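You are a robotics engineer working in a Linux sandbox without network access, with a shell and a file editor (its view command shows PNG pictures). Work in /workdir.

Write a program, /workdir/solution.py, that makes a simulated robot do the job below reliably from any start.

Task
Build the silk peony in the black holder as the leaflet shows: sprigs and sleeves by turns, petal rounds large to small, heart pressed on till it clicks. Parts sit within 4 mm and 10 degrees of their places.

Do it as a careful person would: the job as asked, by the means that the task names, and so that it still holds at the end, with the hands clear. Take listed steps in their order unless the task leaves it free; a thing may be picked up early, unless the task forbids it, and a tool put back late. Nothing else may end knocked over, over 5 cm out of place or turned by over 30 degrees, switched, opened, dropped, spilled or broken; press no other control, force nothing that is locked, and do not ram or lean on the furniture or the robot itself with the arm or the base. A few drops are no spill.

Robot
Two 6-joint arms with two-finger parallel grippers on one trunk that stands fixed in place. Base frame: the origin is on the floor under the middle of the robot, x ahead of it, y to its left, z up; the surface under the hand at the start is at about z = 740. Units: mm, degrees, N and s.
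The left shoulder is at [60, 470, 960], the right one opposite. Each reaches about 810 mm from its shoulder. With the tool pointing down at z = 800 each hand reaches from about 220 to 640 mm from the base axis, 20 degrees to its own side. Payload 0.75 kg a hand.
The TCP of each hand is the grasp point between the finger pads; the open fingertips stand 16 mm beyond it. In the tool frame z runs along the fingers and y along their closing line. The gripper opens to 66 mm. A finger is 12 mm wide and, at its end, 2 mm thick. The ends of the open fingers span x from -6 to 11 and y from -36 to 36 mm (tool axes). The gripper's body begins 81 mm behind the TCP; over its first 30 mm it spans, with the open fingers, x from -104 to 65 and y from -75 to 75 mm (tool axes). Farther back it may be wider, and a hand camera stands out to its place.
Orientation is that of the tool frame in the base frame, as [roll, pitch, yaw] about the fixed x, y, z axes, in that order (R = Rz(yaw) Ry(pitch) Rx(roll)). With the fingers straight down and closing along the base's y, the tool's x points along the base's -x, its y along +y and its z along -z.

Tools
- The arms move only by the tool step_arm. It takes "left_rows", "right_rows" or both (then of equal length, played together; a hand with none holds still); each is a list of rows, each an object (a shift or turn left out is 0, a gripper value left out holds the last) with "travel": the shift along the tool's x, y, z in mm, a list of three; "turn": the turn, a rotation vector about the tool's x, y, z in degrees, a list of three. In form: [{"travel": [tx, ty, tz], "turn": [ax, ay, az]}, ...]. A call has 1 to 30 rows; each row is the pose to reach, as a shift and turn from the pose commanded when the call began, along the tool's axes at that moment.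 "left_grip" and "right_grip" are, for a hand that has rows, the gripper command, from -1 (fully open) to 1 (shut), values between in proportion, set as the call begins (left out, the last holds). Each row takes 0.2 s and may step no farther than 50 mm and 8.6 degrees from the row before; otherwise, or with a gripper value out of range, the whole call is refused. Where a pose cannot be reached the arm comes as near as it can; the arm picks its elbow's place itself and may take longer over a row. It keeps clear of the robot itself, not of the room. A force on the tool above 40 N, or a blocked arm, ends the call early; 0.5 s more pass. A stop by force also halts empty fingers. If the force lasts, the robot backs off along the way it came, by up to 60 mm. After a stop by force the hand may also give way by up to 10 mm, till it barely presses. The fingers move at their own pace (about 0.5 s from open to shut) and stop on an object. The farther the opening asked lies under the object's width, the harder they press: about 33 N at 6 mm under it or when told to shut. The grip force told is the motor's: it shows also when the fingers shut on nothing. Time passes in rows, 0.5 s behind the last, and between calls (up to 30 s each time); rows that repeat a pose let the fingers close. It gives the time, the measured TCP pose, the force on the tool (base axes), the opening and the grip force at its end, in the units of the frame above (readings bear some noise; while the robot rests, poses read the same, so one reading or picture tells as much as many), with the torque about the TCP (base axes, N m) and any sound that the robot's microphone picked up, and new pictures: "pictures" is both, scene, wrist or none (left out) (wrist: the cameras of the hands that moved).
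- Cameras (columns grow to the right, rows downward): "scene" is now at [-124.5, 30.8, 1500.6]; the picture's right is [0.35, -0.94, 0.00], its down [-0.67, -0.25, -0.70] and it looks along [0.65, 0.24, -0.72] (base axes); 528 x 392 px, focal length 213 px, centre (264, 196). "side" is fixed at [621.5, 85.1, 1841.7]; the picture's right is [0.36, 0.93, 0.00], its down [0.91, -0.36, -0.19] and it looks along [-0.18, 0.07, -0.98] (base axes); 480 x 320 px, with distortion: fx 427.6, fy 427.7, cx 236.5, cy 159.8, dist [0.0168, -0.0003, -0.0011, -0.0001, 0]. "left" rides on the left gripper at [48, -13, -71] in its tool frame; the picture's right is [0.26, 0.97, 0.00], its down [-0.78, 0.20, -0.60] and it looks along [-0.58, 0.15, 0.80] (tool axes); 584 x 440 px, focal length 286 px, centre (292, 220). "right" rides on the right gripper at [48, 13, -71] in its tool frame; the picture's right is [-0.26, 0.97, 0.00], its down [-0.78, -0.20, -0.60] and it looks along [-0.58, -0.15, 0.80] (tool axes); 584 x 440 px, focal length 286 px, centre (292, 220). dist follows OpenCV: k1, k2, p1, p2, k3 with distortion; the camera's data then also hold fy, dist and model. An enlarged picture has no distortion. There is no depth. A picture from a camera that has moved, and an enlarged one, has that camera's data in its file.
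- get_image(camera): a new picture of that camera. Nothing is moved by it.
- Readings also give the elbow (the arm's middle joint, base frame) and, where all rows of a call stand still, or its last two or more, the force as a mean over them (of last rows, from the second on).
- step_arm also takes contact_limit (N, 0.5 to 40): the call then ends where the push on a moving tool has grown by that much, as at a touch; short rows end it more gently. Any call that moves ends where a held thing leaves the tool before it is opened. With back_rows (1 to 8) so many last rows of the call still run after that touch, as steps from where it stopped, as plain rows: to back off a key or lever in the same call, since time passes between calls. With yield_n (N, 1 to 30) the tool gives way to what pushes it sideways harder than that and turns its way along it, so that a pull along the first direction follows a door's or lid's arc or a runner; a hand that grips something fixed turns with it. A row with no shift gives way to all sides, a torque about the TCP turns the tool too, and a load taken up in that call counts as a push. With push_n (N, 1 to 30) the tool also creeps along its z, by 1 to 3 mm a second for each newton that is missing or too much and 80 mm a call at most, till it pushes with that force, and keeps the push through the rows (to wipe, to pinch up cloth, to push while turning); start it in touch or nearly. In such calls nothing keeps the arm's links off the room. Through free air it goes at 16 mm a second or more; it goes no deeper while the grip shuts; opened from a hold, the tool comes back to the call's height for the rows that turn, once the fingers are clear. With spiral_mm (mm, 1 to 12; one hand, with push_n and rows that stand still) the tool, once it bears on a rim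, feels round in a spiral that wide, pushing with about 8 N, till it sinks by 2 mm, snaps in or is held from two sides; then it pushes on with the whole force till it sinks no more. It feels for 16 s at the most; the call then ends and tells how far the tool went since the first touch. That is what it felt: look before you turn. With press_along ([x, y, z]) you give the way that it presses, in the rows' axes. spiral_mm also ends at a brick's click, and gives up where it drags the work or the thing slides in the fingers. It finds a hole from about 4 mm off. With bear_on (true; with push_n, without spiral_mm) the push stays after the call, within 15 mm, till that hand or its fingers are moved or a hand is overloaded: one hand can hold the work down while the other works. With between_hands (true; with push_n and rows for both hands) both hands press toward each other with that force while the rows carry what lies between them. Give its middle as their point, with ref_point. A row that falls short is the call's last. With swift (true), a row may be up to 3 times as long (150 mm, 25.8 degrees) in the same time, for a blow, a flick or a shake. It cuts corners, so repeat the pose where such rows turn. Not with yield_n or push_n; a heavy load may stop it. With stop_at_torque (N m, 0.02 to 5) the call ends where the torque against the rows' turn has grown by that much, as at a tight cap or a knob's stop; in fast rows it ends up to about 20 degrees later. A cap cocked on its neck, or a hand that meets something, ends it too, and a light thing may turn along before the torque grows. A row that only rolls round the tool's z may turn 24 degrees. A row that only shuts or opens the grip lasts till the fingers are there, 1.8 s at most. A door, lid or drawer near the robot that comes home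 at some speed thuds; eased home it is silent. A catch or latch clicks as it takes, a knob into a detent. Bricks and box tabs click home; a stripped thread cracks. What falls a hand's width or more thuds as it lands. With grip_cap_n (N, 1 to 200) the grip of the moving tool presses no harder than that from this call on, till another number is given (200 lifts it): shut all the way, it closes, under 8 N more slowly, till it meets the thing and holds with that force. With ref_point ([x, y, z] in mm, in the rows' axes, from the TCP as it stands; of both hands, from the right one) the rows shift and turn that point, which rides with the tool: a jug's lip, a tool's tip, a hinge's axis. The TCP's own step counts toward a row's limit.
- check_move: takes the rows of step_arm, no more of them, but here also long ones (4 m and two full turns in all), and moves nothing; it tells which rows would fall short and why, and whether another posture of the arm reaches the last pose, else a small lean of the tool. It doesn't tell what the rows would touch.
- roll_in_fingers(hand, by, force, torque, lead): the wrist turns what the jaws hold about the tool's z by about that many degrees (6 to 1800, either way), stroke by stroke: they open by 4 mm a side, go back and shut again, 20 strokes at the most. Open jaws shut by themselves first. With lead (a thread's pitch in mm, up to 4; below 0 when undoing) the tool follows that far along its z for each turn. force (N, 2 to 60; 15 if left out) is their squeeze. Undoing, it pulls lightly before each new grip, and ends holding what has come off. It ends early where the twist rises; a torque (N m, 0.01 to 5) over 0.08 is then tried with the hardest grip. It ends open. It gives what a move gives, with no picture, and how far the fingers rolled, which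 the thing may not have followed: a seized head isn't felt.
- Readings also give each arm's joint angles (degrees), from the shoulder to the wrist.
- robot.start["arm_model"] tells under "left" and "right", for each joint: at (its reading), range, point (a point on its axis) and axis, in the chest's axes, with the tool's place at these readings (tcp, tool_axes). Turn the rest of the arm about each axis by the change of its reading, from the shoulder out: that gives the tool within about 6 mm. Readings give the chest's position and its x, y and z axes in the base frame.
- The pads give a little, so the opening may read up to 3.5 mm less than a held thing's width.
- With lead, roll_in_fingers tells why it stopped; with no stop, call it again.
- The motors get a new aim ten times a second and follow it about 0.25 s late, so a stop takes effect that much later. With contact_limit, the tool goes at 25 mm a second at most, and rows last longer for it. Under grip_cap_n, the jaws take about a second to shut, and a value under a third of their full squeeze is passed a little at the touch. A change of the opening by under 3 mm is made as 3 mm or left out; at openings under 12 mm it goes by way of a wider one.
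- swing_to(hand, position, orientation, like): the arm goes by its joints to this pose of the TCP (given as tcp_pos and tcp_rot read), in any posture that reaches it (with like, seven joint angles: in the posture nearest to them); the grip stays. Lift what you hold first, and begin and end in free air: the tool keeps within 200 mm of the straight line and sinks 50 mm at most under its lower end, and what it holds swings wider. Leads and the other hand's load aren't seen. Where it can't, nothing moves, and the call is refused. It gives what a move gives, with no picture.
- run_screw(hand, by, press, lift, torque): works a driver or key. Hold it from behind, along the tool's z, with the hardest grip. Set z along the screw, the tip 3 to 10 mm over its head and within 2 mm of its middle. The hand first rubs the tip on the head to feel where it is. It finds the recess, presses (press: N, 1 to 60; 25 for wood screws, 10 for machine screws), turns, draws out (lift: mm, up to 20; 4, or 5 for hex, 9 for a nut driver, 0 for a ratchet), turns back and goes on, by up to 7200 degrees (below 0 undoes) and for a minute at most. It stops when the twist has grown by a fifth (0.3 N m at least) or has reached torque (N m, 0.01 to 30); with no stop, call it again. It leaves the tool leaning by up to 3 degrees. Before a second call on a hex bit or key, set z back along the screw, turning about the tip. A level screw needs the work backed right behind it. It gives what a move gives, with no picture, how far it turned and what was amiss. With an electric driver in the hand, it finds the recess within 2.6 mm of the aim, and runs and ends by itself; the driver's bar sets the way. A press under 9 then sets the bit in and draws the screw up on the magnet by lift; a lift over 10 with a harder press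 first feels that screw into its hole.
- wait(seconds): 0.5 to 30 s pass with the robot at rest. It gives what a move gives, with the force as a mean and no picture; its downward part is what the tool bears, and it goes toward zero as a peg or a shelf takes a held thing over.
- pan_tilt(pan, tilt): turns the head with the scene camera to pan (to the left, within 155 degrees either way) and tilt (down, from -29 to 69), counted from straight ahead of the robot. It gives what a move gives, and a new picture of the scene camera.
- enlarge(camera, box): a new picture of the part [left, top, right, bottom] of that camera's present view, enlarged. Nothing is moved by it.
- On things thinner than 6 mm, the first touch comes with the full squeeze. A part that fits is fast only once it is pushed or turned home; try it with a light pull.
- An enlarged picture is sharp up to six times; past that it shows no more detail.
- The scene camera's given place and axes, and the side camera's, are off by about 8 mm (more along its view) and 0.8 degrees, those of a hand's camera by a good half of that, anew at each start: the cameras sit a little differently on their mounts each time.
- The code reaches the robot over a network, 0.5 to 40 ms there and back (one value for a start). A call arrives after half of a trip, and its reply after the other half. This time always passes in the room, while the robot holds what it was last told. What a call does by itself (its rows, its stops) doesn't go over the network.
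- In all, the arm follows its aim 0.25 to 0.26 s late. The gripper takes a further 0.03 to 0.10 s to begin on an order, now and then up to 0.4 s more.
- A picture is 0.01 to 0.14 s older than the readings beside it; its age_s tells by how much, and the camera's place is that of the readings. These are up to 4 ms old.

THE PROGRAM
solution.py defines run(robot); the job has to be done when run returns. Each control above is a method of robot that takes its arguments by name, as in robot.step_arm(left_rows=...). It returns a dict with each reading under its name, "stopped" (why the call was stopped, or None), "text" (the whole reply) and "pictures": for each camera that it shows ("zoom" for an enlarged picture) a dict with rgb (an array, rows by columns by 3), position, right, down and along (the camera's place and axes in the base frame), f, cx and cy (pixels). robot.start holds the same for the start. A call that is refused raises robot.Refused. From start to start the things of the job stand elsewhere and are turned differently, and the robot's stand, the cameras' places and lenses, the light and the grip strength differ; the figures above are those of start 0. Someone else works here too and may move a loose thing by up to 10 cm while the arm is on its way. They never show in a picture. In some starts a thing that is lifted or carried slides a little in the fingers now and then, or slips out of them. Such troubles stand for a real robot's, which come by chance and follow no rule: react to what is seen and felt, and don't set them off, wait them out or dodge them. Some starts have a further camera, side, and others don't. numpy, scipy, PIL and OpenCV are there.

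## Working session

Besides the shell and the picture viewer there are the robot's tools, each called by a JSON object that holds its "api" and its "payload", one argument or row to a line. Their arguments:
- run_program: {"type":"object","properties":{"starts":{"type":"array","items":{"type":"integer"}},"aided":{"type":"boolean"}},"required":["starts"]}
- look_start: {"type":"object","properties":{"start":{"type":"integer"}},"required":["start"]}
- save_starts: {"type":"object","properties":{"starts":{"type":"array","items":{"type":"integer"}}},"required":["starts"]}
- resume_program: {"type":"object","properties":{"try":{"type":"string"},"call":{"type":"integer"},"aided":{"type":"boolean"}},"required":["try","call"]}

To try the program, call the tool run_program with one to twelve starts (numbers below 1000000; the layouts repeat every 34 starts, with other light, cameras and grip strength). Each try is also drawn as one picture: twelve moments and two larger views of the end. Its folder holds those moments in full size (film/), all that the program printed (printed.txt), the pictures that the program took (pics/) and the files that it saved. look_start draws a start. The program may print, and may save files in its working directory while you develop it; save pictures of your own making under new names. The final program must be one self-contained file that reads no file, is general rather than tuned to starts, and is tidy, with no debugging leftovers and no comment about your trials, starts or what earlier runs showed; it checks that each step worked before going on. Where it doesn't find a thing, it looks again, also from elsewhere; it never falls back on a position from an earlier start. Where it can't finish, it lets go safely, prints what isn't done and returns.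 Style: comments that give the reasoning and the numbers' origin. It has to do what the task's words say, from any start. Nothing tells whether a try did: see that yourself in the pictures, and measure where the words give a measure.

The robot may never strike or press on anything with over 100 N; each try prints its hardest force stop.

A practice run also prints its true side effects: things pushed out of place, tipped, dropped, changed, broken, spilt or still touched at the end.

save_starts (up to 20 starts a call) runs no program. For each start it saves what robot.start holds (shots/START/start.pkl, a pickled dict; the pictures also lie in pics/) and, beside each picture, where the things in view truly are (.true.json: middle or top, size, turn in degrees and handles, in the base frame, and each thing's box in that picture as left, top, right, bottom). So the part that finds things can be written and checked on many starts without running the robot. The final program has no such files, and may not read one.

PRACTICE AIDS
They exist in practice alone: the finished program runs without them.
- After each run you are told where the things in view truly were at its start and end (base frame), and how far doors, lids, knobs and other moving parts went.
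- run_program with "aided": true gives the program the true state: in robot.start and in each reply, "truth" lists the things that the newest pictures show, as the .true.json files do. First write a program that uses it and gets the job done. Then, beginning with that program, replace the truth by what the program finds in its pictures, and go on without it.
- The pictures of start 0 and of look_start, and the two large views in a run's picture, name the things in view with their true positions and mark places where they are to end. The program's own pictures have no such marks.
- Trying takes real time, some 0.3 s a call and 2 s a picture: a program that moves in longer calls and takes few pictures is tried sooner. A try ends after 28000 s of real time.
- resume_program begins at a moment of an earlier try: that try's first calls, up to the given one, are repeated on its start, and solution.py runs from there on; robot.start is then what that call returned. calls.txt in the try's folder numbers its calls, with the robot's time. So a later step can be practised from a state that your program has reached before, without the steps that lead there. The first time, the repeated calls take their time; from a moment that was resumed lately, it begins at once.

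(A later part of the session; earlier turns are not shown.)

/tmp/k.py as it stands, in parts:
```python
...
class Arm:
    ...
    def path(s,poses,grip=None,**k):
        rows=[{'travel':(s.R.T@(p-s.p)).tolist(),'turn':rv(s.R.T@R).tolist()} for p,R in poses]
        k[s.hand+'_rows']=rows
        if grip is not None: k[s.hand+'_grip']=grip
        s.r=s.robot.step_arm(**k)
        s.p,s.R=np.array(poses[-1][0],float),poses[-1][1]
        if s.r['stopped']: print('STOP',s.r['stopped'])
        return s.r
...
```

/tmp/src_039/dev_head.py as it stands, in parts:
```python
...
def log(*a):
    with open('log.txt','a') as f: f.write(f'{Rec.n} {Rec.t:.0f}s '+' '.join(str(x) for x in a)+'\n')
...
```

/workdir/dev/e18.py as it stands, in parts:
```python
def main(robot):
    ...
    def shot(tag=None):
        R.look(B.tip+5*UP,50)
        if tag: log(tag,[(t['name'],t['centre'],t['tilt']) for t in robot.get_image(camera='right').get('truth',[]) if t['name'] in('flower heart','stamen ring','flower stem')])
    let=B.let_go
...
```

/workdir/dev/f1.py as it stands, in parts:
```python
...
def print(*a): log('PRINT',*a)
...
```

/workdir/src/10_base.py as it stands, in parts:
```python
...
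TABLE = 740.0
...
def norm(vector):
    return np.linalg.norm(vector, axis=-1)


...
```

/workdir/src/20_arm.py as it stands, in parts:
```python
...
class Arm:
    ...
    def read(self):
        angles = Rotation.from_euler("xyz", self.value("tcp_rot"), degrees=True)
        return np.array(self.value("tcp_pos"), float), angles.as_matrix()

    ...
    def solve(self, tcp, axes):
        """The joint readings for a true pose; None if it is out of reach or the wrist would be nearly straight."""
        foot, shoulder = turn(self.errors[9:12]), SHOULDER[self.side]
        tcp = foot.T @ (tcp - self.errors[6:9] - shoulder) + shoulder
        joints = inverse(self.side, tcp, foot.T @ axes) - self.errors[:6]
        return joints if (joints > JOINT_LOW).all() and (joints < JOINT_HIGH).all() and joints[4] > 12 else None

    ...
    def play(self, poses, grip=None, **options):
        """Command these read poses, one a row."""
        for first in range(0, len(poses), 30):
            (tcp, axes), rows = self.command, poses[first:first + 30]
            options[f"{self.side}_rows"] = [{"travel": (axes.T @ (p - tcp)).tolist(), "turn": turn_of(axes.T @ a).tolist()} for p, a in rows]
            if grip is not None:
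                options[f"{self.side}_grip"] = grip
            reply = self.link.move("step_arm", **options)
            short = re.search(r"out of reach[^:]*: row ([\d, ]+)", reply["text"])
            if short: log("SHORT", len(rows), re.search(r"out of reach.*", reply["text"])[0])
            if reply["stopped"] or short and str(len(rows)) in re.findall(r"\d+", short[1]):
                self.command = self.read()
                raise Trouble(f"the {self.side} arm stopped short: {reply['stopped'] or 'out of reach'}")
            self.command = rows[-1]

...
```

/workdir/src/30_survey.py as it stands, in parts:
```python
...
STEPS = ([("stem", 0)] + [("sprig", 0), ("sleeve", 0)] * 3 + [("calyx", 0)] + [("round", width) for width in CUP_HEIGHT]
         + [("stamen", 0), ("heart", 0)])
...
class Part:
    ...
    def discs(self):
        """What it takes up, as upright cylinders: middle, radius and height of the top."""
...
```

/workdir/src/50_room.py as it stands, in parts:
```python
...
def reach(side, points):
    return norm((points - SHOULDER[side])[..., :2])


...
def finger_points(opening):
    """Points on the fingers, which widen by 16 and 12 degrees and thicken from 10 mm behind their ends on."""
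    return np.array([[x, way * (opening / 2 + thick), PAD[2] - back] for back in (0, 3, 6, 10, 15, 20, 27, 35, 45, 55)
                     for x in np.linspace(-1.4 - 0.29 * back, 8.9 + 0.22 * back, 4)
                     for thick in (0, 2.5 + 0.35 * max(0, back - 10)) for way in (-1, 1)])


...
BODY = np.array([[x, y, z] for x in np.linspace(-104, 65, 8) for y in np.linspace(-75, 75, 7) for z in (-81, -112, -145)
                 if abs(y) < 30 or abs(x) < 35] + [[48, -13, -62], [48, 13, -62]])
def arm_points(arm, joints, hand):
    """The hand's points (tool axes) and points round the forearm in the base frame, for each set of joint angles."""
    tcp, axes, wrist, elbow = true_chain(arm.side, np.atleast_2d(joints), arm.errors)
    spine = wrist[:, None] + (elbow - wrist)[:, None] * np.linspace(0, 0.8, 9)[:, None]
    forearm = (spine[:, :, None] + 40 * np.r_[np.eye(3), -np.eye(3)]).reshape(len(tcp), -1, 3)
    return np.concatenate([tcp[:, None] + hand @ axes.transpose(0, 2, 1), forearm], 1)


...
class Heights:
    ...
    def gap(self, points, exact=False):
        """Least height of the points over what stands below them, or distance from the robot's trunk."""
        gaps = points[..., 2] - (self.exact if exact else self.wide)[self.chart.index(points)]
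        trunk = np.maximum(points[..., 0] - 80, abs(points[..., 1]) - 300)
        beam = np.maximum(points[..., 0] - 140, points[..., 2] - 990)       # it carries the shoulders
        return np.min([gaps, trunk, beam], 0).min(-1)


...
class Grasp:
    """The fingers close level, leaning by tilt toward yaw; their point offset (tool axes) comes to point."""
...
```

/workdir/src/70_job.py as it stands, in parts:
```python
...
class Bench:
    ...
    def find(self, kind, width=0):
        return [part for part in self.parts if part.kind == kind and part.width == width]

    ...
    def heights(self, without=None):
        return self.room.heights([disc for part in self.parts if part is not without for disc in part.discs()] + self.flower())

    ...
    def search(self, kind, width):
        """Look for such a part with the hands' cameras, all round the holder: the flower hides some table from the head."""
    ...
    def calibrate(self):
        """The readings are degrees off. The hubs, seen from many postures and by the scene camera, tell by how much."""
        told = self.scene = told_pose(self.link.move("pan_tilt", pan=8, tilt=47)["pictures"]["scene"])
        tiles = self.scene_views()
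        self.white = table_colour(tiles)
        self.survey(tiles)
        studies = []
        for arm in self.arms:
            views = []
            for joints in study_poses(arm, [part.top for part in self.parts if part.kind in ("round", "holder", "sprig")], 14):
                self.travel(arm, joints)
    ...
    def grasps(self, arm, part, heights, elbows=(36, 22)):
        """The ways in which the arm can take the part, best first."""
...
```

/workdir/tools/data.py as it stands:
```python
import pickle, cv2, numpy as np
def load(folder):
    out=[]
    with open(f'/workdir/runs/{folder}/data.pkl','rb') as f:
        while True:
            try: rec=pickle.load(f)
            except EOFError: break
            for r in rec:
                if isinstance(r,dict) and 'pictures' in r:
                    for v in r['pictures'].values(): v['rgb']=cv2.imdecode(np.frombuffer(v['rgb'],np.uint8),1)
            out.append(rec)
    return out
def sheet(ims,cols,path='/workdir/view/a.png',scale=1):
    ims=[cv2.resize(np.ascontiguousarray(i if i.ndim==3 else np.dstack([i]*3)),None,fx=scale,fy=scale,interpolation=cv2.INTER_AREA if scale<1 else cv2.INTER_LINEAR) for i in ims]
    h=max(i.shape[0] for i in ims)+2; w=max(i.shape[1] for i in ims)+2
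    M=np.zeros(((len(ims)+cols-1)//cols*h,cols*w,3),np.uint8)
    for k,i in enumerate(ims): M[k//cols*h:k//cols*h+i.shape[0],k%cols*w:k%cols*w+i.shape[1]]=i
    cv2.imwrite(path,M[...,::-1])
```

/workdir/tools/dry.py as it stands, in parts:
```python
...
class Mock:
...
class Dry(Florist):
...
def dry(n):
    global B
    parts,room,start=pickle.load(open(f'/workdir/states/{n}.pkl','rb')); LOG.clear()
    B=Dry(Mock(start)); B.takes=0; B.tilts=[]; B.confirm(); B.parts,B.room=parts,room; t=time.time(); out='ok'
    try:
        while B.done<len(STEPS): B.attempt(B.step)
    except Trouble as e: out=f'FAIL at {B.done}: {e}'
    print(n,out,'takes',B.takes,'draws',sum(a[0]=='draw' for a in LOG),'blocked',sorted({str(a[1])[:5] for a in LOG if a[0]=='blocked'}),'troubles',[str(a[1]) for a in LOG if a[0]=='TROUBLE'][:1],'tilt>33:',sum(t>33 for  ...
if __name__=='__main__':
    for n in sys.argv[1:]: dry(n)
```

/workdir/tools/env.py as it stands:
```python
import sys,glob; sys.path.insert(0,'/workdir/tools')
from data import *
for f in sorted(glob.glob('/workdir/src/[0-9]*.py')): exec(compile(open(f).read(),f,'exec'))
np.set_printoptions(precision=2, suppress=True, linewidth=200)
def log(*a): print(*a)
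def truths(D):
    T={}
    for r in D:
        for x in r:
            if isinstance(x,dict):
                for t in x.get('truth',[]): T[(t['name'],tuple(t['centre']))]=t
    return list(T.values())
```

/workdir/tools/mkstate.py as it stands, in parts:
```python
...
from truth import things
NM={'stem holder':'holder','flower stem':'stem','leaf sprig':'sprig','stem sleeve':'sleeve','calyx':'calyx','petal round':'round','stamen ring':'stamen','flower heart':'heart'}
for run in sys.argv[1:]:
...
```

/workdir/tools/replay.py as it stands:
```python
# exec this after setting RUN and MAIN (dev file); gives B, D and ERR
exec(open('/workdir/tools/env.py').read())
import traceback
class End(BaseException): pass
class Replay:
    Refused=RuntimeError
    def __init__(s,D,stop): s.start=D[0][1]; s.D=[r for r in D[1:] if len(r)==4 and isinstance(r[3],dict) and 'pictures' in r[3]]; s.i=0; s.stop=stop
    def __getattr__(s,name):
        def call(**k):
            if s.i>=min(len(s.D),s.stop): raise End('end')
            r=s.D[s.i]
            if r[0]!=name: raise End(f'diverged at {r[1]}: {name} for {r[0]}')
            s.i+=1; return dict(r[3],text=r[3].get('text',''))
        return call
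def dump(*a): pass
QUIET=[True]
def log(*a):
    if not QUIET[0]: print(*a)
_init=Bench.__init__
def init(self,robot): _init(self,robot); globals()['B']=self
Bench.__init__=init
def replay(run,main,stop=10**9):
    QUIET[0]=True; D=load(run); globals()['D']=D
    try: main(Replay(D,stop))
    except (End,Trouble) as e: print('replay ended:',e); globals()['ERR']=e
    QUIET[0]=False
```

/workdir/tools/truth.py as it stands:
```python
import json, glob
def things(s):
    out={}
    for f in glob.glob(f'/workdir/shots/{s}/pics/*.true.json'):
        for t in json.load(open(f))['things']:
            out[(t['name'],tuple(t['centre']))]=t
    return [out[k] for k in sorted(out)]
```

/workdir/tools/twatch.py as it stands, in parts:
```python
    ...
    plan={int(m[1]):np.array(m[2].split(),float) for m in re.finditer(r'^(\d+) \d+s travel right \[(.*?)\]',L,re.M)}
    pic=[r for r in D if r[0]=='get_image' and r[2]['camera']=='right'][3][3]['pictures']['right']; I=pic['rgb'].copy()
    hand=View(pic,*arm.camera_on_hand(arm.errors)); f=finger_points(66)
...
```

View /workdir/view/a.png

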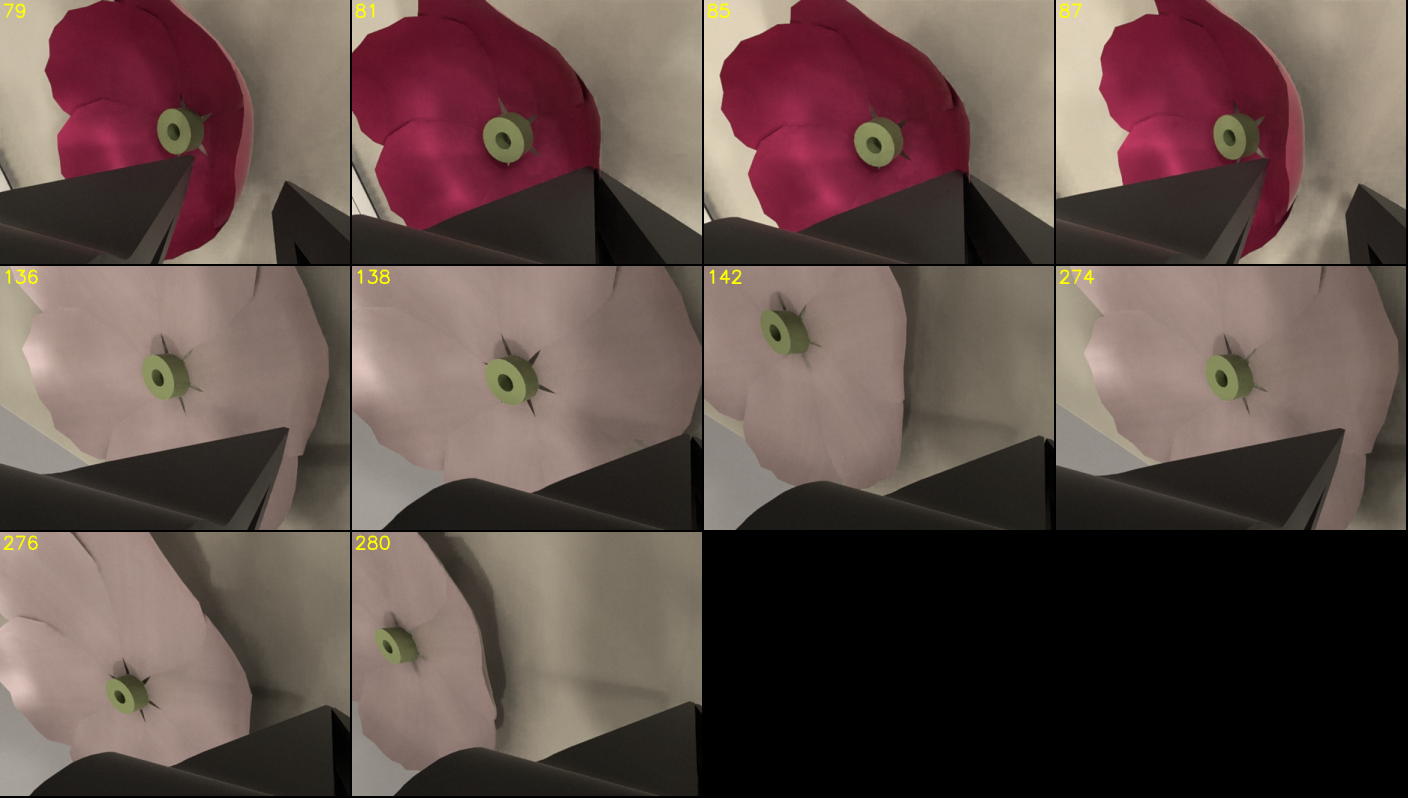

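View /workdir/runs/050_start77/film.png

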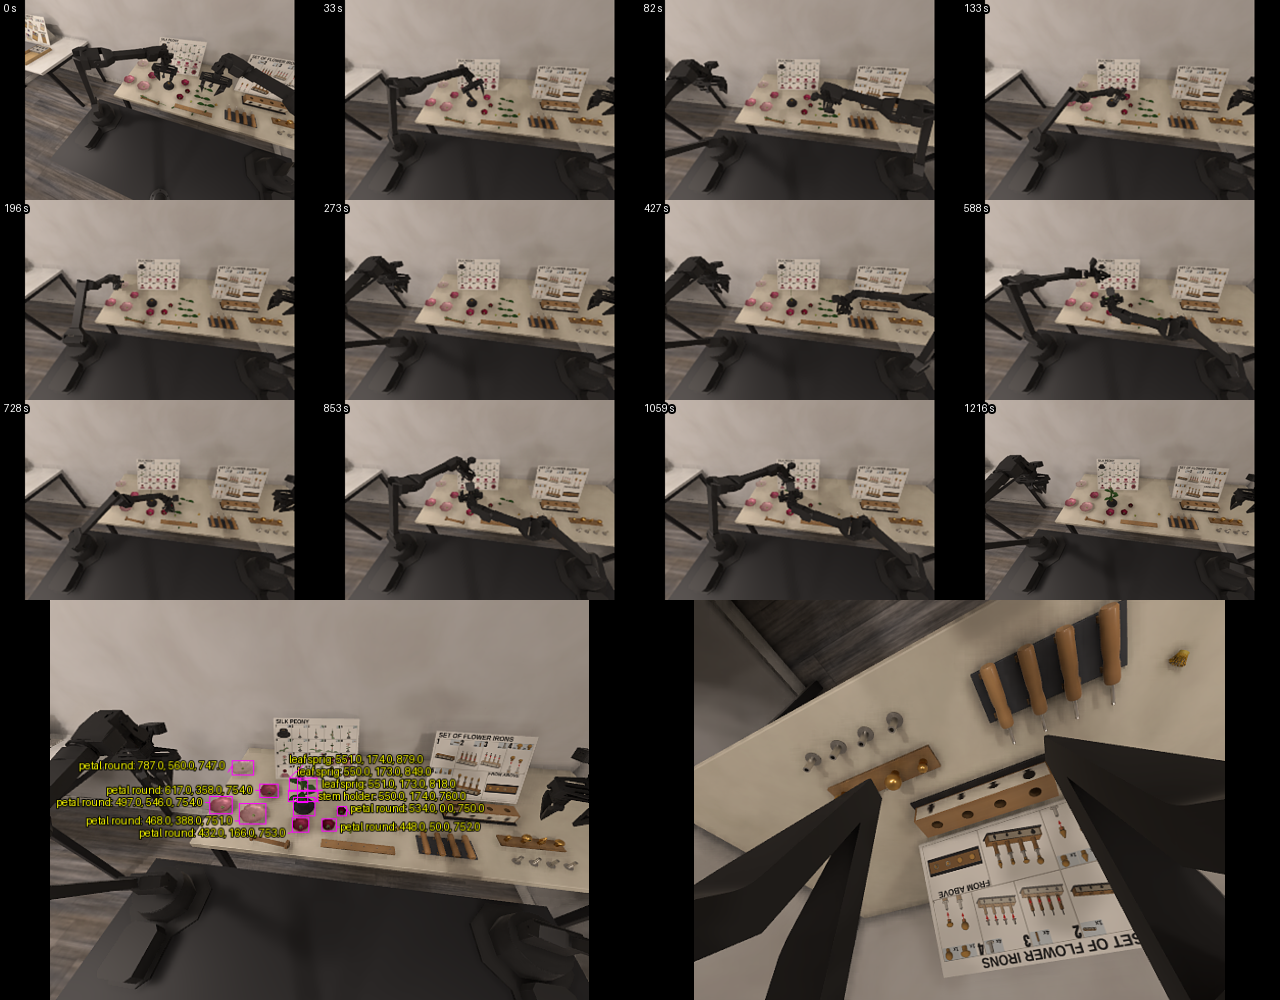

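```bash
cd /workdir; python3 tools/mkstate.py 050_start77 050_start96 050_start99 050_start100 050_start89 050_start90 050_start68; cat > tools/troom.py <<'E'
exec(open('/workdir/tools/env.py').read())
import pickle
ims=[]
for n in sys.argv[1:]:
    parts,room,start=pickle.load(open(f'/workdir/states/{n}.pkl','rb'))
    H=room.heights([d for p in parts for d in p.discs()]).exact
    I=cv2.applyColorMap(np.uint8(np.clip((H-TABLE)*4,0,255)),cv2.COLORMAP_JET)[...,::-1].copy(); I[~room.table]//=2; I[room.spare&(H==TABLE)]=(90,90,160)
    ims.append(I[::-1,::-1])
sheet(ims,2,scale=0.6)
E
python3 tools/troom.py 9 28 31 32
```

```text
050_start77 [] [(15, 'sleeve'), (19, '122 mm petal round')]
050_start96 [(('sleeve', 0), 4), (('calyx', 0), 0)] [(8, '84 mm petal round'), (10, '122 mm petal round')]
050_start99 [(('sleeve', 0), 2)] [(25, '122 mm petal round'), (332, 'sleeve')]
050_start100 [] [(9, 'sleeve'), (10, 'sleeve')]
050_start89 [] [(10, 'calyx'), (12, 'sleeve')]
050_start90 [] [(5, 'holder'), (6, 'calyx')]
050_start68 [] [(7, 'sprig'), (10, 'sleeve')]
```

View /workdir/view/a.png

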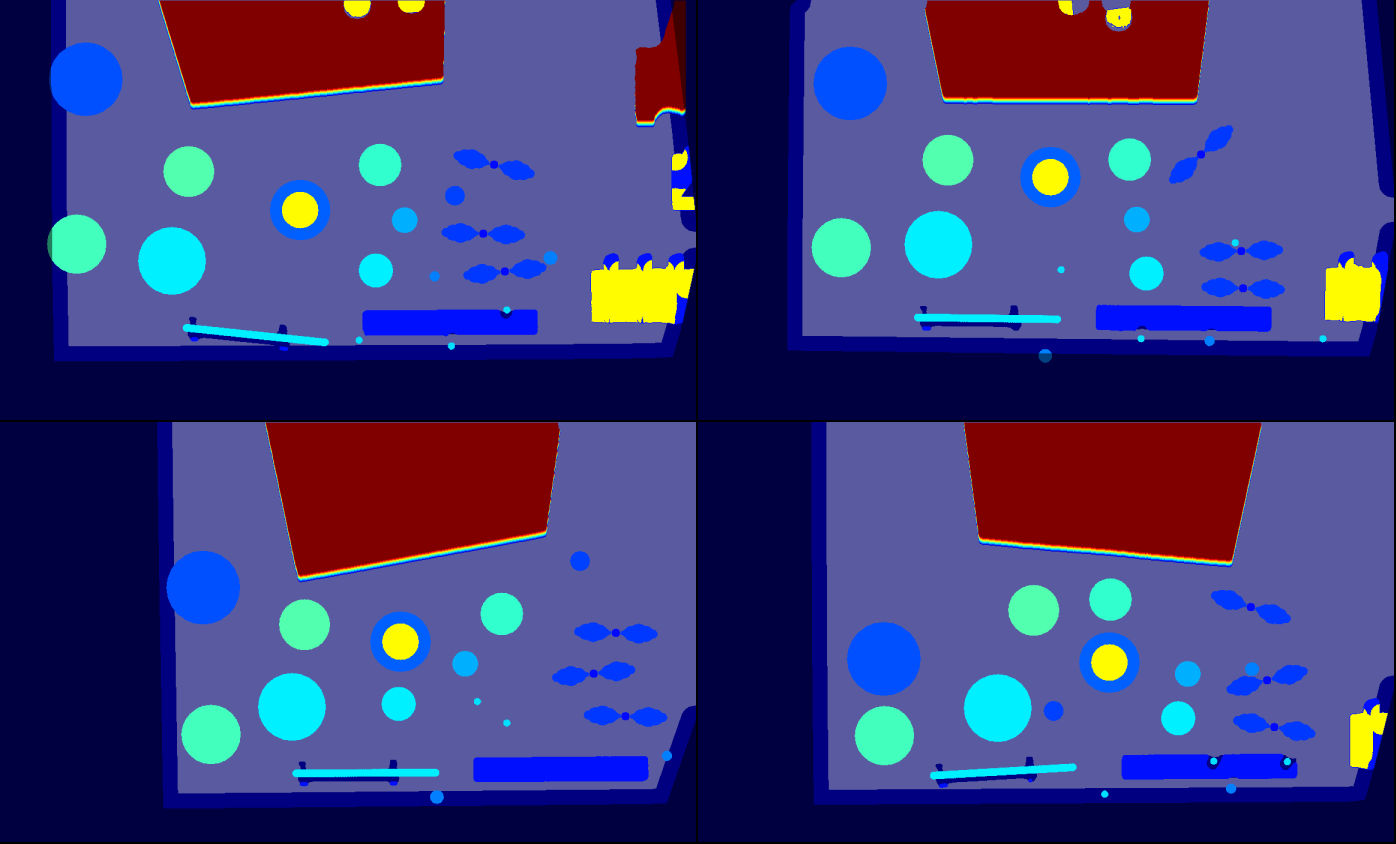

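```bash
cd /workdir; cat > /tmp/t.py <<'E'
import sys; sys.argv=['x']
exec(open('/workdir/tools/dry.py').read())
parts,room,start=pickle.load(open('/workdir/states/9.pkl','rb'))
B=Dry(Mock(start)); B.parts,B.room=parts,room
p=B.find('round',122)[0]; print(p.top,reach('left',p.top))
H=B.heights(p)
for tilt in (34,37,40,43,50,55):
    g=Grasp(p,5,tilt); j=B.left.solve(g.tcp,g.axes)
    print(tilt,j, None if j is None else (H.gap(g.tcp + finger_points(g.opening + 1) @ g.axes.T, exact=True),H.gap(arm_points(B.left,j,BODY))))
print(len(list(B.grasps(B.left,p,H))))
from truth import things
for n in range(34):
    T=[t for t in things(n) if t['name'] in('stem holder','flower stem','leaf sprig','stem sleeve','calyx','petal round','stamen ring','flower heart')]
    far=[(t['name'],t['size'][0],t['centre'][:2],round(min(reach(s,np.array(t['centre'])) for s in('left','right')))) for t in T if min(reach(s,np.array(t['centre'])) for s in('left','right'))>670 or t['centre'][1]<-400]
    print(n,len(T),far)
E
python3 /tmp/t.py; grep calibrated -A1 runs/050_start77/log.txt; grep -m3 survey runs/050_start99/log.txt | tail -1
```

```text
[757.41 536.65 747.5 ] 700.5900024800972
34 None None
37 [-5.56 65.19 46.76  0.65 31.06 -1.  ] (np.float64(1.9999999999998863), array([40.2]))
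40 [-5.57 63.52 51.61  0.87 24.87 -1.22] (np.float64(2.0), array([36.08]))
43 [-5.58 62.28 55.73  1.21 18.99 -1.56] (np.float64(2.0), array([31.87]))
50 None None
55 None None
18
0 16 [('petal round', 70.0, [563.0, 24.0], 672)]
1 16 [('petal round', 70.0, [641.0, -38.0], 724)]
2 16 []
3 16 [('petal round', 42.0, [546.0, -1.0], 675)]
4 16 [('petal round', 70.0, [572.0, -31.0], 674)]
5 16 []
6 16 [('petal round', 70.0, [569.0, 10.0], 686)]
7 16 [('petal round', 84.0, [600.0, 58.0], 679), ('stem sleeve', 11.0, [307.0, -401.0], 256)]
8 16 [('petal round', 70.0, [580.0, -1.0], 700)]
9 16 [('petal round', 70.0, [627.0, 40.0], 712), ('petal round', 122.0, [776.0, 532.0], 719)]
10 16 [('petal round', 70.0, [619.0, -9.0], 725)]
11 16 [('petal round', 70.0, [574.0, -20.0], 683)]
12 16 [('petal round', 70.0, [588.0, 6.0], 703)]
13 16 []
14 16 [('petal round', 122.0, [727.0, 352.0], 677), ('stem sleeve', 11.0, [350.0, -433.0], 292)]
15 16 [('petal round', 70.0, [569.0, -15.0], 683)]
16 16 [('petal round', 70.0, [601.0, -39.0], 692)]
17 16 []
18 16 []
19 16 [('petal round', 70.0, [589.0, 8.0], 702)]
20 16 [('stem sleeve', 11.0, [279.0, -419.0], 225)]
21 16 [('petal round', 70.0, [624.0, 9.0], 728)]
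22 16 [('petal round', 70.0, [631.0, 9.0], 734), ('petal round', 122.0, [751.0, 465.0], 691)]
23 16 [('petal round', 70.0, [591.0, -20.0], 696)]
24 16 [('leaf sprig', 140.0, [633.0, -80.0], 693), ('petal round', 70.0, [650.0, 113.0], 690)]
25 16 [('petal round', 70.0, [638.0, -84.0], 695), ('petal round', 122.0, [753.0, 392.0], 697), ('stem sleeve', 11.0, [334.0, -464.0], 274)]
26 16 [('petal round', 70.0, [612.0, -51.0], 693)]
27 16 [('petal round', 70.0, [555.0, 0.0], 683)]
28 16 [('petal round', 70.0, [627.0, -33.0], 716), ('petal round', 122.0, [752.0, 436.0], 693)]
29 16 [('petal round', 70.0, [602.0, -22.0], 703)]
30 16 [('petal round', 70.0, [604.0, -14.0], 710)]
31 16 [('stem sleeve', 11.0, [272.0, -476.0], 212)]
32 16 [('petal round', 70.0, [593.0, -11.0], 703)]
33 16 [('petal round', 70.0, [642.0, -67.0], 708)]
69 100s calibrated 0.12852515486282856 [38, 70, 32] [ -0.05   0.44  -0.7   -1.38  -5.52  -2.25 -35.38   2.04  -0.02  -0.01   0.08   0.    -6.57  -2.49   6.37   0.43  -0.38  -0.71  -0.38  -0.05   0.39   2.77   1.74   4.74   1.46  -1.61  -2.6    0.42  -0.16  -0.02   3.54
   0.28   0.54  -0.38  -0.22  -0.18  -5.81  -0.67   1.35   0.39  -0.67  -0.29]
69 98s survey [('42 mm petal round', [490.0, -115.0, 748.0]), ('56 mm petal round', [424.0, -3.0, 748.0]), ('98 mm petal round', [374.0, 309.0, 748.0]), ('122 mm petal round', [617.0, 318.0, 748.0]), ('112 mm petal round', [419.0, 174.0, 748.0]), ('70 mm petal round', [573.0, -178.0, 748.0]), ('84 mm petal round', [556.0, 152.0, 748.0]), ('holder', [526.0, -7.0, 780.0]), ('sprig', [401.0, -383.0, 748.0]), ('sprig', [473.0, -330.0, 748.0]), ('sprig', [541.0, -368.0, 748.0]), ('stem', [308.0, 110.0, 757.0]), ('stamen', [268.0, -65.0, 747.0]), ('heart', [335.0, -453.0, 756.0]), ('calyx', [661.0, -310.0, 752.0]), ('sleeve',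 [427.0, -135.0, 762.0]), ('sleeve', [391.0, -184.0, 762.0])] 0
```

```bash
cd /workdir; cat > /tmp/t.py <<'E'
import re,glob,numpy as np
np.set_printoptions(precision=1,suppress=True,linewidth=220,sign=' ',floatmode='fixed')
seen=set()
for f in sorted(glob.glob('/workdir/runs/0[345]*/log.txt'))[::-1]:
    m=re.search(r'calibrated (\S+) (\[.*?\]) \[(.*?)\]',open(f).read(),re.S); s=f.split('start')[1].split('/')[0]
    if not m or s in seen: continue
    seen.add(s); v=np.array(m[3].split(),float)
    print(f'{s:>4} {float(m[1]):.2f}',' '.join(f'{x:5.1f}' for x in v[:15]),'|',' '.join(f'{x:5.1f}' for x in v[18:33]))
E
python3 /tmp/t.py; python3 - <<'E'
import sys; sys.path.insert(0,'/workdir/tools')
from data import *
D=load('050_start77'); s=D[0][1]; print({k:v for k,v in s.items() if 'chest' in k or 'joint' in k or 'tcp' in k}); print(s['arm_model']['left'])
E
```

```text
  99 0.09  -0.1   0.2  -0.0   0.0  -0.2   4.4  -2.9   0.6   1.3   0.3  -0.2   0.0   7.3  -2.7  -2.0 |   0.4   0.2   0.1  -0.8  -0.4  -4.3   0.6   2.1   0.2   0.0  -0.1   0.0   5.6  -2.2  -1.9
  96 0.09   0.1  -0.2   0.4   1.4  -0.9   1.3   0.7  -0.7   0.7  -0.1   0.0  -0.0  -2.8  -2.1  -0.4 |   0.3  -0.1   0.1  -3.1   1.6  -1.9  -1.5   1.7  -0.3  -0.3  -0.1   0.0  -1.7  -0.6  -4.4
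  90 0.11   0.2  -0.5   0.1  -0.5  -1.0   1.8   0.4   1.1  -1.8   0.2   0.1  -0.0   4.1  -3.8  -3.7 |  -0.5   0.3   0.2   1.4  -1.1  -0.3   1.1   0.2   1.1   0.3  -0.1  -0.0  -4.0  -1.1   4.4
  89 0.11   0.1   0.1  -0.6   1.6   0.1  -2.1  -2.1   0.6  -0.3  -0.2   0.3  -0.0  -4.0   1.1   3.1 |  -0.9  -0.3   0.4   1.3   2.3   1.6   1.2  -3.7  -0.4   0.3   0.3  -0.1   7.3  -3.8  -0.3
  77 0.13  -0.1   0.4  -0.7  -1.4  -5.5  -2.2 -35.4   2.0  -0.0  -0.0   0.1   0.0  -6.6  -2.5   6.4 |  -0.4  -0.1   0.4   2.8   1.7   4.7   1.5  -1.6  -2.6   0.4  -0.2  -0.0   3.5   0.3   0.5
  70 0.11   0.4  -0.6  -0.0  -0.8  -1.3  -0.5  -1.3  -1.8  -0.4  -0.0   0.6  -0.0   1.4  -3.4  -3.8 |   0.8   0.6  -0.5  -3.2   1.0  -0.4   1.3  -0.2  -0.0  -0.1  -0.2   0.0   3.9  -4.5   1.2
  68 0.09  -1.6  -0.6  -0.3   4.0   0.3  -1.0   0.0   2.6  -1.2  -0.2   0.5   0.1  -5.2  -2.3  -0.6 |   0.6   0.1  -0.3  -0.6  -2.3   0.0  -1.6  -1.8  -1.2   0.1   0.2   0.0  -2.4   0.8   1.5
 100 0.09   0.6   0.4  -0.1  -2.7   0.4  -0.9  -0.4  -0.9  -0.5   0.0  -0.3  -0.0   1.4  -1.6  -2.5 |   0.8   0.0  -0.1  -1.7  -1.5   2.1  -1.4   1.4   0.1  -0.4  -0.0   0.0   2.2   3.3   0.0
   5 0.13   0.3   0.0   0.0   1.3  -1.2  -0.0  -2.6   0.2  -1.2  -0.1  -0.2  -0.0  -5.5   0.3  -4.7 |  -1.2  -0.4   0.0   1.6   3.7   0.8   1.1  -2.1   0.4  -0.3   0.2  -0.1   1.8  -1.9  -1.4
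  31 0.17  -0.0   1.0  -0.6   0.0   0.1   4.3  -1.7   2.4  -0.9   0.1  -0.7   0.0   1.2   2.2  -2.0 |   0.3  -0.1   0.4  -0.8  -0.5  -4.3   0.4   0.2   0.5  -0.3  -0.1   0.0  -2.7  -0.1   9.1
  22 0.07   0.2  -0.0  -0.1  -0.4  -1.0   1.8  -0.8   0.2   0.2  -0.1   0.1  -0.0   4.3  -2.4  -0.8 |  -0.5  -0.1   0.3   1.4  -1.1   0.5   0.3  -0.7   0.2   0.1  -0.1  -0.0  -5.2  -2.4   0.2
   2 0.08   0.5  -0.6  -0.1  -0.9  -1.1  -0.1  -0.5  -0.2  -0.8   0.1   0.7  -0.0   2.7   3.9  -6.8 |   0.7   0.5  -0.6  -3.2   1.1  -0.6   0.9   1.4  -1.8  -0.1  -0.3   0.0  -2.9   0.4  -1.8
  11 0.09   0.4   0.4  -0.1  -0.5  -0.6  -1.8  -0.8  -0.8   0.3   0.1  -0.3  -0.0   0.5  -0.2  -4.7 |  -0.0   0.2   0.2  -0.8  -0.0  -2.6  -0.2   0.4  -0.1  -0.1  -0.3  -0.0   0.3   1.4   0.4
   1 0.10   0.7  -0.7  -0.3  -2.8   2.2  -3.2   1.6  -2.4  -0.7   0.3   0.8  -0.0  -1.7   0.3   8.4 |   0.9   0.5   0.3  -3.2   0.5   2.2  -0.4   4.5   1.7  -0.2  -0.5   0.1  -0.1   4.6   4.4
   8 0.11  -0.1  -0.4  -0.2   1.7  -1.9  -1.4  -3.5   0.9   0.2  -0.2   0.5   0.0  -1.5   1.1  -8.7 |  -1.1  -0.0   0.4   2.6   0.9  -0.3   1.0  -2.9   0.9   0.1  -0.2  -0.1   2.9  -0.8   0.9
   6 0.10   0.7  -0.1   0.3  -0.1  -1.1  -5.3  -1.7   0.6   0.8   0.1  -0.1  -0.0   1.3  -0.7  -0.7 |  -1.1   0.2  -0.2   1.9   4.1  -2.7   1.8  -2.9  -0.9   0.3  -0.1  -0.1   7.3   4.8  -9.2
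   3 0.10   1.1   0.1   0.5  -2.1  -2.1  -0.2   0.2  -2.3   0.8   0.2  -0.3  -0.1  -0.0   1.0   6.9 |   0.4   0.2  -0.1  -2.8  -1.4  -0.6  -9.8   0.7  -1.2  -0.1  -0.2   0.0   0.8   2.9   1.4
  19 0.10   0.7  -0.2   0.0  -3.6   1.2  -1.2   2.6  -2.0  -1.1   0.3   0.1  -0.0  -5.5   1.8   3.1 |   1.3  -0.1  -0.4  -3.4  -0.8   1.1  -1.4   4.8  -0.8  -0.1   0.2   0.1  -3.4  -0.1   5.9
  18 0.09   0.3   0.2  -0.3   0.6  -1.1  -0.6  -0.1   4.8  -1.0  -0.1  -0.0  -0.0   0.8   2.5 -11.8 |  -1.9  -0.0  -0.1   4.8   0.2  -1.2  -0.4  -1.5   0.2   0.4   0.1  -0.1   0.5   2.9  -2.0
  17 0.11  -0.2  -0.8  -0.2   2.4  -1.3   2.7  -0.4   0.9   0.0   0.1   0.8   0.0   1.5  -1.9  -3.6 |   0.1  -0.2  -0.0  -1.6   0.6   3.4  -0.2  -1.1   0.5  -0.2   0.2   0.0  -2.9   0.5   5.6
  16 0.10  -0.4   0.1  -0.1   0.7   0.4   1.3   1.9   1.8  -0.2  -0.1  -0.1   0.0   4.2  -1.7  -4.6 |  -0.0   0.2   0.2   0.6  -1.7  -1.9  -0.7  -0.6  -0.4   0.0  -0.2  -0.0  -0.7   1.5 -10.6
  15 0.13   0.1   1.2  -0.2   0.1  -1.9  -2.3  -1.4   0.1   1.7  -0.2  -0.7  -0.0   5.1  -3.5  -8.7 |   0.5   0.1   0.0  -2.4  -0.7   0.5   0.5   0.3  -1.8   0.1  -0.1   0.0  -2.4   3.4   5.8
  14 0.08  -1.2   0.6   0.4   3.5  -0.5  -1.0   1.5  -1.5   1.9  -0.2  -0.6   0.1   2.8  -2.5  -0.8 |   0.9  -0.6  -0.3  -2.7  -1.4   1.7  -1.1  -1.4  -0.8  -0.0   0.7   0.1   0.2   1.1   0.2
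  13 0.08   0.1   0.6  -0.5   0.4  -0.7   1.1   0.3  -0.8   0.4   0.0  -0.2  -0.0   7.0  -0.4 -11.1 |   0.4   0.2  -0.2  -2.1  -1.5  -1.2  -4.9  -0.9  -0.2  -0.1   0.0   0.0  -0.5  -1.8  -0.3
  12 0.14   0.6   0.3   0.0  -1.4   0.9   4.1   0.5  -0.8   1.0   0.2  -0.2  -0.0  -3.4   2.1   0.1 |   0.2   0.1  -0.3  -1.4   3.3   2.9   3.1   0.9  -0.3  -0.2   0.0   0.0  -5.0   7.3   4.7
  10 0.09   0.0  -0.1  -0.2  -0.9  -0.4   1.3   0.2   0.9   0.3   0.1   0.2  -0.0  -1.2   4.6  -2.7 |  -0.1  -0.6   0.3   0.9  -1.2   4.0   3.2   1.7   0.1  -0.2   0.3  -0.0  -0.6  -1.4   2.1
   4 0.09  -1.7  -0.2   0.1   3.4   1.2   4.6   0.9   1.6  -0.2  -0.1   0.2   0.1  -1.0  -0.8   1.1 |   0.7   0.4  -0.4  -0.4  -2.2  -0.0  -0.4  -0.3  -1.9   0.3  -0.2   0.0  -1.3  -3.6  -2.6
   7 0.09  -0.6   0.2  -0.6   0.7   3.5  -2.6   5.7   1.4  -0.7   0.1  -0.0   0.0  -0.5  -0.6   1.7 |   0.3   0.1  -0.8   0.4  -0.3  -3.1  -0.3  -0.3  -2.0  -0.1   0.0   0.0   0.3   2.4   0.5
  21 0.11  -0.6  -0.4  -0.5   1.6   0.1  -2.3 -15.1   0.9  -1.4  -0.0   0.4   0.0   1.5  -4.6  -0.1 |  -0.2  -0.7   0.6   1.3   2.2   2.0   0.5  -1.4   1.1  -0.1   0.4  -0.0  -3.5   2.9   0.6
{'left_tcp_pos': [377.5, 180.1, 985.3], 'left_tcp_rot': [179.5, -0.5, -180.0], 'left_joint angles': [42.4, 15.3, 0.0, 84.0, 0.0, 81.4, 42.3], 'right_tcp_pos': [339.7, -99.7, 1008.2], 'right_tcp_rot': [-179.4, -0.4, -179.9], 'right_joint angles': [52.9, 21.8, 0.0, 69.8, 0.0, 89.1, 52.8], 'chest position': [-0.0, -0.1, 960.1], 'chest axes': [[1.0, 0.0, 0.0], [0.0, 1.0, 0.0], [0.0, 0.0, 1.0]]}
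{'at': [42.38, 15.3, 0.0, 84.01, 0.0, 81.45, 42.31], 'range': [[-175.0, 175.0], [-104.0, 70.0], [0.0, 0.0], [2.0, 178.0], [-175.0, 175.0], [-105.0, 126.0], [-175.0, 175.0]], 'point': [[60.0, 470.0, -48.0], [60.0, 470.0, 0.0], [60.0, 470.0, 0.0], [160.9, 377.9, 273.6], [306.7, 244.9, 241.3], [379.6, 178.3, 225.1], [378.5, 179.3, 120.3]], 'axis': [[0.0, 0.0, -1.0], [0.6741, 0.7386, 0.0], [0.0, 0.0, 0.0], [0.6741, 0.7386, 0.0], [-0.7289, 0.6652, 0.1619], [0.6741, 0.7386, 0.0], [0.0099, -0.009, 0.9999]], 'slides': [False, False, False, False, False, False, False], 'tcp': [377.7, 180.1, 25.3], 'tool_axes': [[-1.0, 0.0004, 0.0091], [0.0005, 1.0, 0.009], [-0.0091, 0.009, -0.9999]]}
```

```bash
cd /workdir; mkdir -p cal; cat > tools/mkcal.py <<'E'
# caches the pictures of the calibration; replays calibrate with the present code
exec(open('/workdir/tools/env.py').read())
import pickle,re
from truth import things
NM={'stem holder':'holder','flower stem':'stem','leaf sprig':'sprig','stem sleeve':'sleeve','calyx':'calyx','petal round':'round','stamen ring':'stamen','flower heart':'heart'}
def head(run,n=70):
    out=[]
    with open(f'/workdir/runs/{run}/data.pkl','rb') as f:
        while True:
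            try: rec=pickle.load(f)
            except EOFError: break
            if rec[0] not in('start','view') and isinstance(rec[1],int) and rec[1]>n: break
            for r in rec:
                if isinstance(r,dict) and 'pictures' in r:
                    for v in r['pictures'].values(): v['rgb']=cv2.imdecode(np.frombuffer(v['rgb'],np.uint8),1)
            out.append(rec)
    return out
def dump(*a): pass
def log(*a): pass
class Fake:
    Refused=KeyError
    def __init__(s,D):
        s.start=D[0][1]; s.D=D; s.k={}
    def nxt(s,name,cam=None):
        L=[r for r in s.D if r[0]==name and (cam is None or r[2]['camera']==cam)]; k=s.k.get((name,cam),0); s.k[name,cam]=k+1
        return dict(L[k][3],text='')
    def pan_tilt(s,**k): return s.nxt('pan_tilt')
    def enlarge(s,**k): return s.nxt('enlarge','scene')
    def get_image(s,camera):
        r=s.nxt('get_image',camera); i=[i for i,x in enumerate(s.D) if x[0]=='get_image' and x[3]['pictures'] is r['pictures']][0]
        s.B.link.reply=[x for x in s.D[:i] if x[0]=='step_arm'][-1][3]
        return r
class Cal(Florist):
    def travel(s,*a): pass
    def park(s,*a): pass
def calibrated(run):
    F=Fake(head(run)); B=F.B=Cal(F); B.calibrate(); return B
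def report(run,B):
    s=int(run.split('start')[1]); kinds=[(p.kind,p.width) for p in B.parts]; want=STEPS+[('holder',0)]
    odd=[(k,kinds.count(k)) for k in set(kinds+want) if kinds.count(k)!=want.count(k)]; E=[]
    for t in things(s%34):
        k=NM.get(t['name']); c=[p for p in B.parts if p.kind==k and (k!='round' or p.width==t['size'][0])]
        if c and k!='stem': E.append((round(min(norm(p.top[:2]-t['centre'][:2]) for p in c),1),k))
    print(run,odd,'median',np.median([e[0] for e in E]).round(1),sorted(E)[-2:],'feet',B.left.errors[6:9],B.right.errors[6:9],flush=True)
if __name__=='__main__':
    _adjust=adjust
    def adjust(arms,scene,parts,sightings):
        global last
        last=[(a.side,a.errors.copy(),a.corners,a.mount) for a in arms],scene,[(p.kind,p.top.copy(),p.width) for p in parts],sightings
        calls.append(last); return _adjust(arms,scene,parts,sightings)
    for run in sys.argv[1:]:
        calls=[]; B=calibrated(run); report(run,B)
        pickle.dump((B.parts,B.room,B.robot.start),open(f'/workdir/states/{int(run.split("start")[1])%34}.pkl','wb'))
        pickle.dump((calls,B.robot.start),open(f'/workdir/cal/{run}.pkl','wb'))
E
python3 - <<'E' > /tmp/calruns.txt
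import re,glob,os
seen=set()
for f in sorted(glob.glob('/workdir/runs/0[345]*/log.txt'))[::-1]:
    m=re.search(r'calibrated (\S+) (\[.*?\]) \[(.*?)\]',open(f).read(),re.S); s=f.split('start')[1].split('/')[0]
    if not m or s in seen or not os.path.exists(f.replace('log.txt','data.pkl')): continue
    seen.add(s); print(f.split('/')[3])
E
wc -l /tmp/calruns.txt; df -h /workdir | tail -1; export OMP_NUM_THREADS=1 OPENBLAS_NUM_THREADS=1; time (cat /tmp/calruns.txt | timeout 570 xargs -P2 -n3 python3 -W ignore tools/mkcal.py 2>&1 | sed 's/np.float64//g' | cut -c1-220)
```

```text
29 /tmp/calruns.txt
/dev/vda        252G  5.9G   76G   8% /
050_start99 [(('sleeve', 0), 2)] median 1.9 [((3.4), 'round'), ((315.5), 'sleeve')] feet [-2.85  0.63  1.3 ] [0.58 2.14 0.24]
050_start89 [] median 7.4 [((10.4), 'calyx'), ((13.5), 'sleeve')] feet [-2.08  0.64 -0.35] [ 1.21 -3.7  -0.43]
050_start96 [(('calyx', 0), 0), (('sleeve', 0), 4)] median 6.6 [((8.7), 'round'), ((8.7), 'sprig')] feet [ 0.68 -0.66  0.69] [-1.47  1.7  -0.27]
050_start77 [] median 12.0 [((17.4), 'sleeve'), ((18.3), 'round')] feet [-35.38   2.04  -0.02] [ 1.46 -1.61 -2.6 ]
050_start90 [] median 3.7 [((4.5), 'holder'), ((4.6), 'round')] feet [ 0.43  1.08 -1.76] [1.08 0.25 1.07]
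050_start70 [] median 2.8 [((3.7), 'round'), ((3.7), 'sprig')] feet [-1.26 -1.76 -0.39] [ 1.27 -0.23 -0.03]
050_start68 [] median 3.8 [((4.7), 'sprig'), ((5.7), 'sleeve')] feet [ 0.01  2.6  -1.16] [-1.62 -1.8  -1.19]
042_start31 [(('sleeve', 0), 2)] median 1.0 [((3.5), 'round'), ((314.0), 'sleeve')] feet [-1.66  2.44 -0.86] [0.43 0.19 0.48]
050_start100 [] median 3.3 [((4.0), 'round'), ((4.2), 'sprig')] feet [-0.36 -0.86 -0.45] [-1.4   1.39  0.08]
042_start22 [] median 2.4 [((3.3), 'holder'), ((3.3), 'round')] feet [-0.75  0.24  0.18] [ 0.32 -0.72  0.17]
042_start5 [] median 7.8 [((10.7), 'sprig'), ((10.8), 'calyx')] feet [-2.59  0.21 -1.18] [ 1.06 -2.1   0.41]
042_start2 [] median 3.0 [((3.7), 'round'), ((4.9), 'round')] feet [-0.48 -0.21 -0.78] [ 0.94  1.43 -1.82]
041_start6 [] median 6.6 [((9.1), 'sleeve'), ((10.1), 'calyx')] feet [-1.7   0.55  0.76] [ 1.76 -2.86 -0.93]
042_start11 [] median 2.3 [((3.4), 'round'), ((3.6), 'round')] feet [-0.82 -0.75  0.31] [-0.25  0.43 -0.14]
041_start3 [] median 4.7 [((6.5), 'round'), ((6.7), 'sleeve')] feet [ 0.22 -2.27  0.76] [-9.85  0.74 -1.17]
042_start1 [] median 3.7 [((4.9), 'round'), ((4.9), 'round')] feet [ 1.63 -2.35 -0.68] [-0.38  4.48  1.66]
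041_start19 [] median 4.1 [((5.1), 'sprig'), ((5.5), 'round')] feet [ 2.62 -2.01 -1.07] [-1.37  4.76 -0.84]
041_start8 [] median 3.6 [((4.9), 'round'), ((5.4), 'round')] feet [-3.48  0.94  0.16] [ 0.97 -2.91  0.89]
041_start18 [] median 1.7 [((4.0), 'round'), ((5.0), 'round')] feet [-0.13  4.82 -1.03] [-0.43 -1.53  0.16]
041_start15 [] median 3.9 [((5.5), 'round'), ((5.6), 'round')] feet [-1.45  0.09  1.69] [ 0.5   0.32 -1.76]
041_start14 [] median 4.1 [((5.2), 'sprig'), ((5.3), 'sleeve')] feet [ 1.51 -1.46  1.91] [-1.13 -1.41 -0.83]
041_start17 [] median 4.5 [((5.4), 'round'), ((5.7), 'round')] feet [-0.4   0.86  0.01] [-0.19 -1.14  0.5 ]
041_start13 [] median 4.1 [((5.2), 'round'), ((5.4), 'round')] feet [ 0.3  -0.78  0.42] [-4.91 -0.87 -0.24]
041_start16 [] median 2.9 [((3.6), 'calyx'), ((8.6), 'heart')] feet [ 1.92  1.79 -0.21] [-0.73 -0.6  -0.36]
039_start7 [] median 3.9 [((4.9), 'sprig'), ((5.1), 'round')] feet [ 6.16  1.38 -0.04] [-0.29 -0.34 -1.45]
041_start12 [] median 4.9 [((5.7), 'sprig'), ((5.8), 'calyx')] feet [ 0.48 -0.82  1.02] [ 3.11  0.92 -0.33]
031_start21 [] median 11.5 [((13.4), 'round'), ((18.9), 'sleeve')] feet [-15.7    0.95  -0.99] [ 0.47 -1.22  1.69]
041_start10 [] median 6.2 [((6.9), 'sleeve'), ((7.2), 'sprig')] feet [0.17 0.89 0.33] [3.19 1.72 0.05]
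040_start4 [] median 5.0 [((7.0), 'sleeve'), ((7.6), 'calyx')] feet [ 0.92  1.57 -0.21] [-0.44 -0.34 -1.94]
real	5m0.031s
user	9m3.559s
sys	0m17.513s
```

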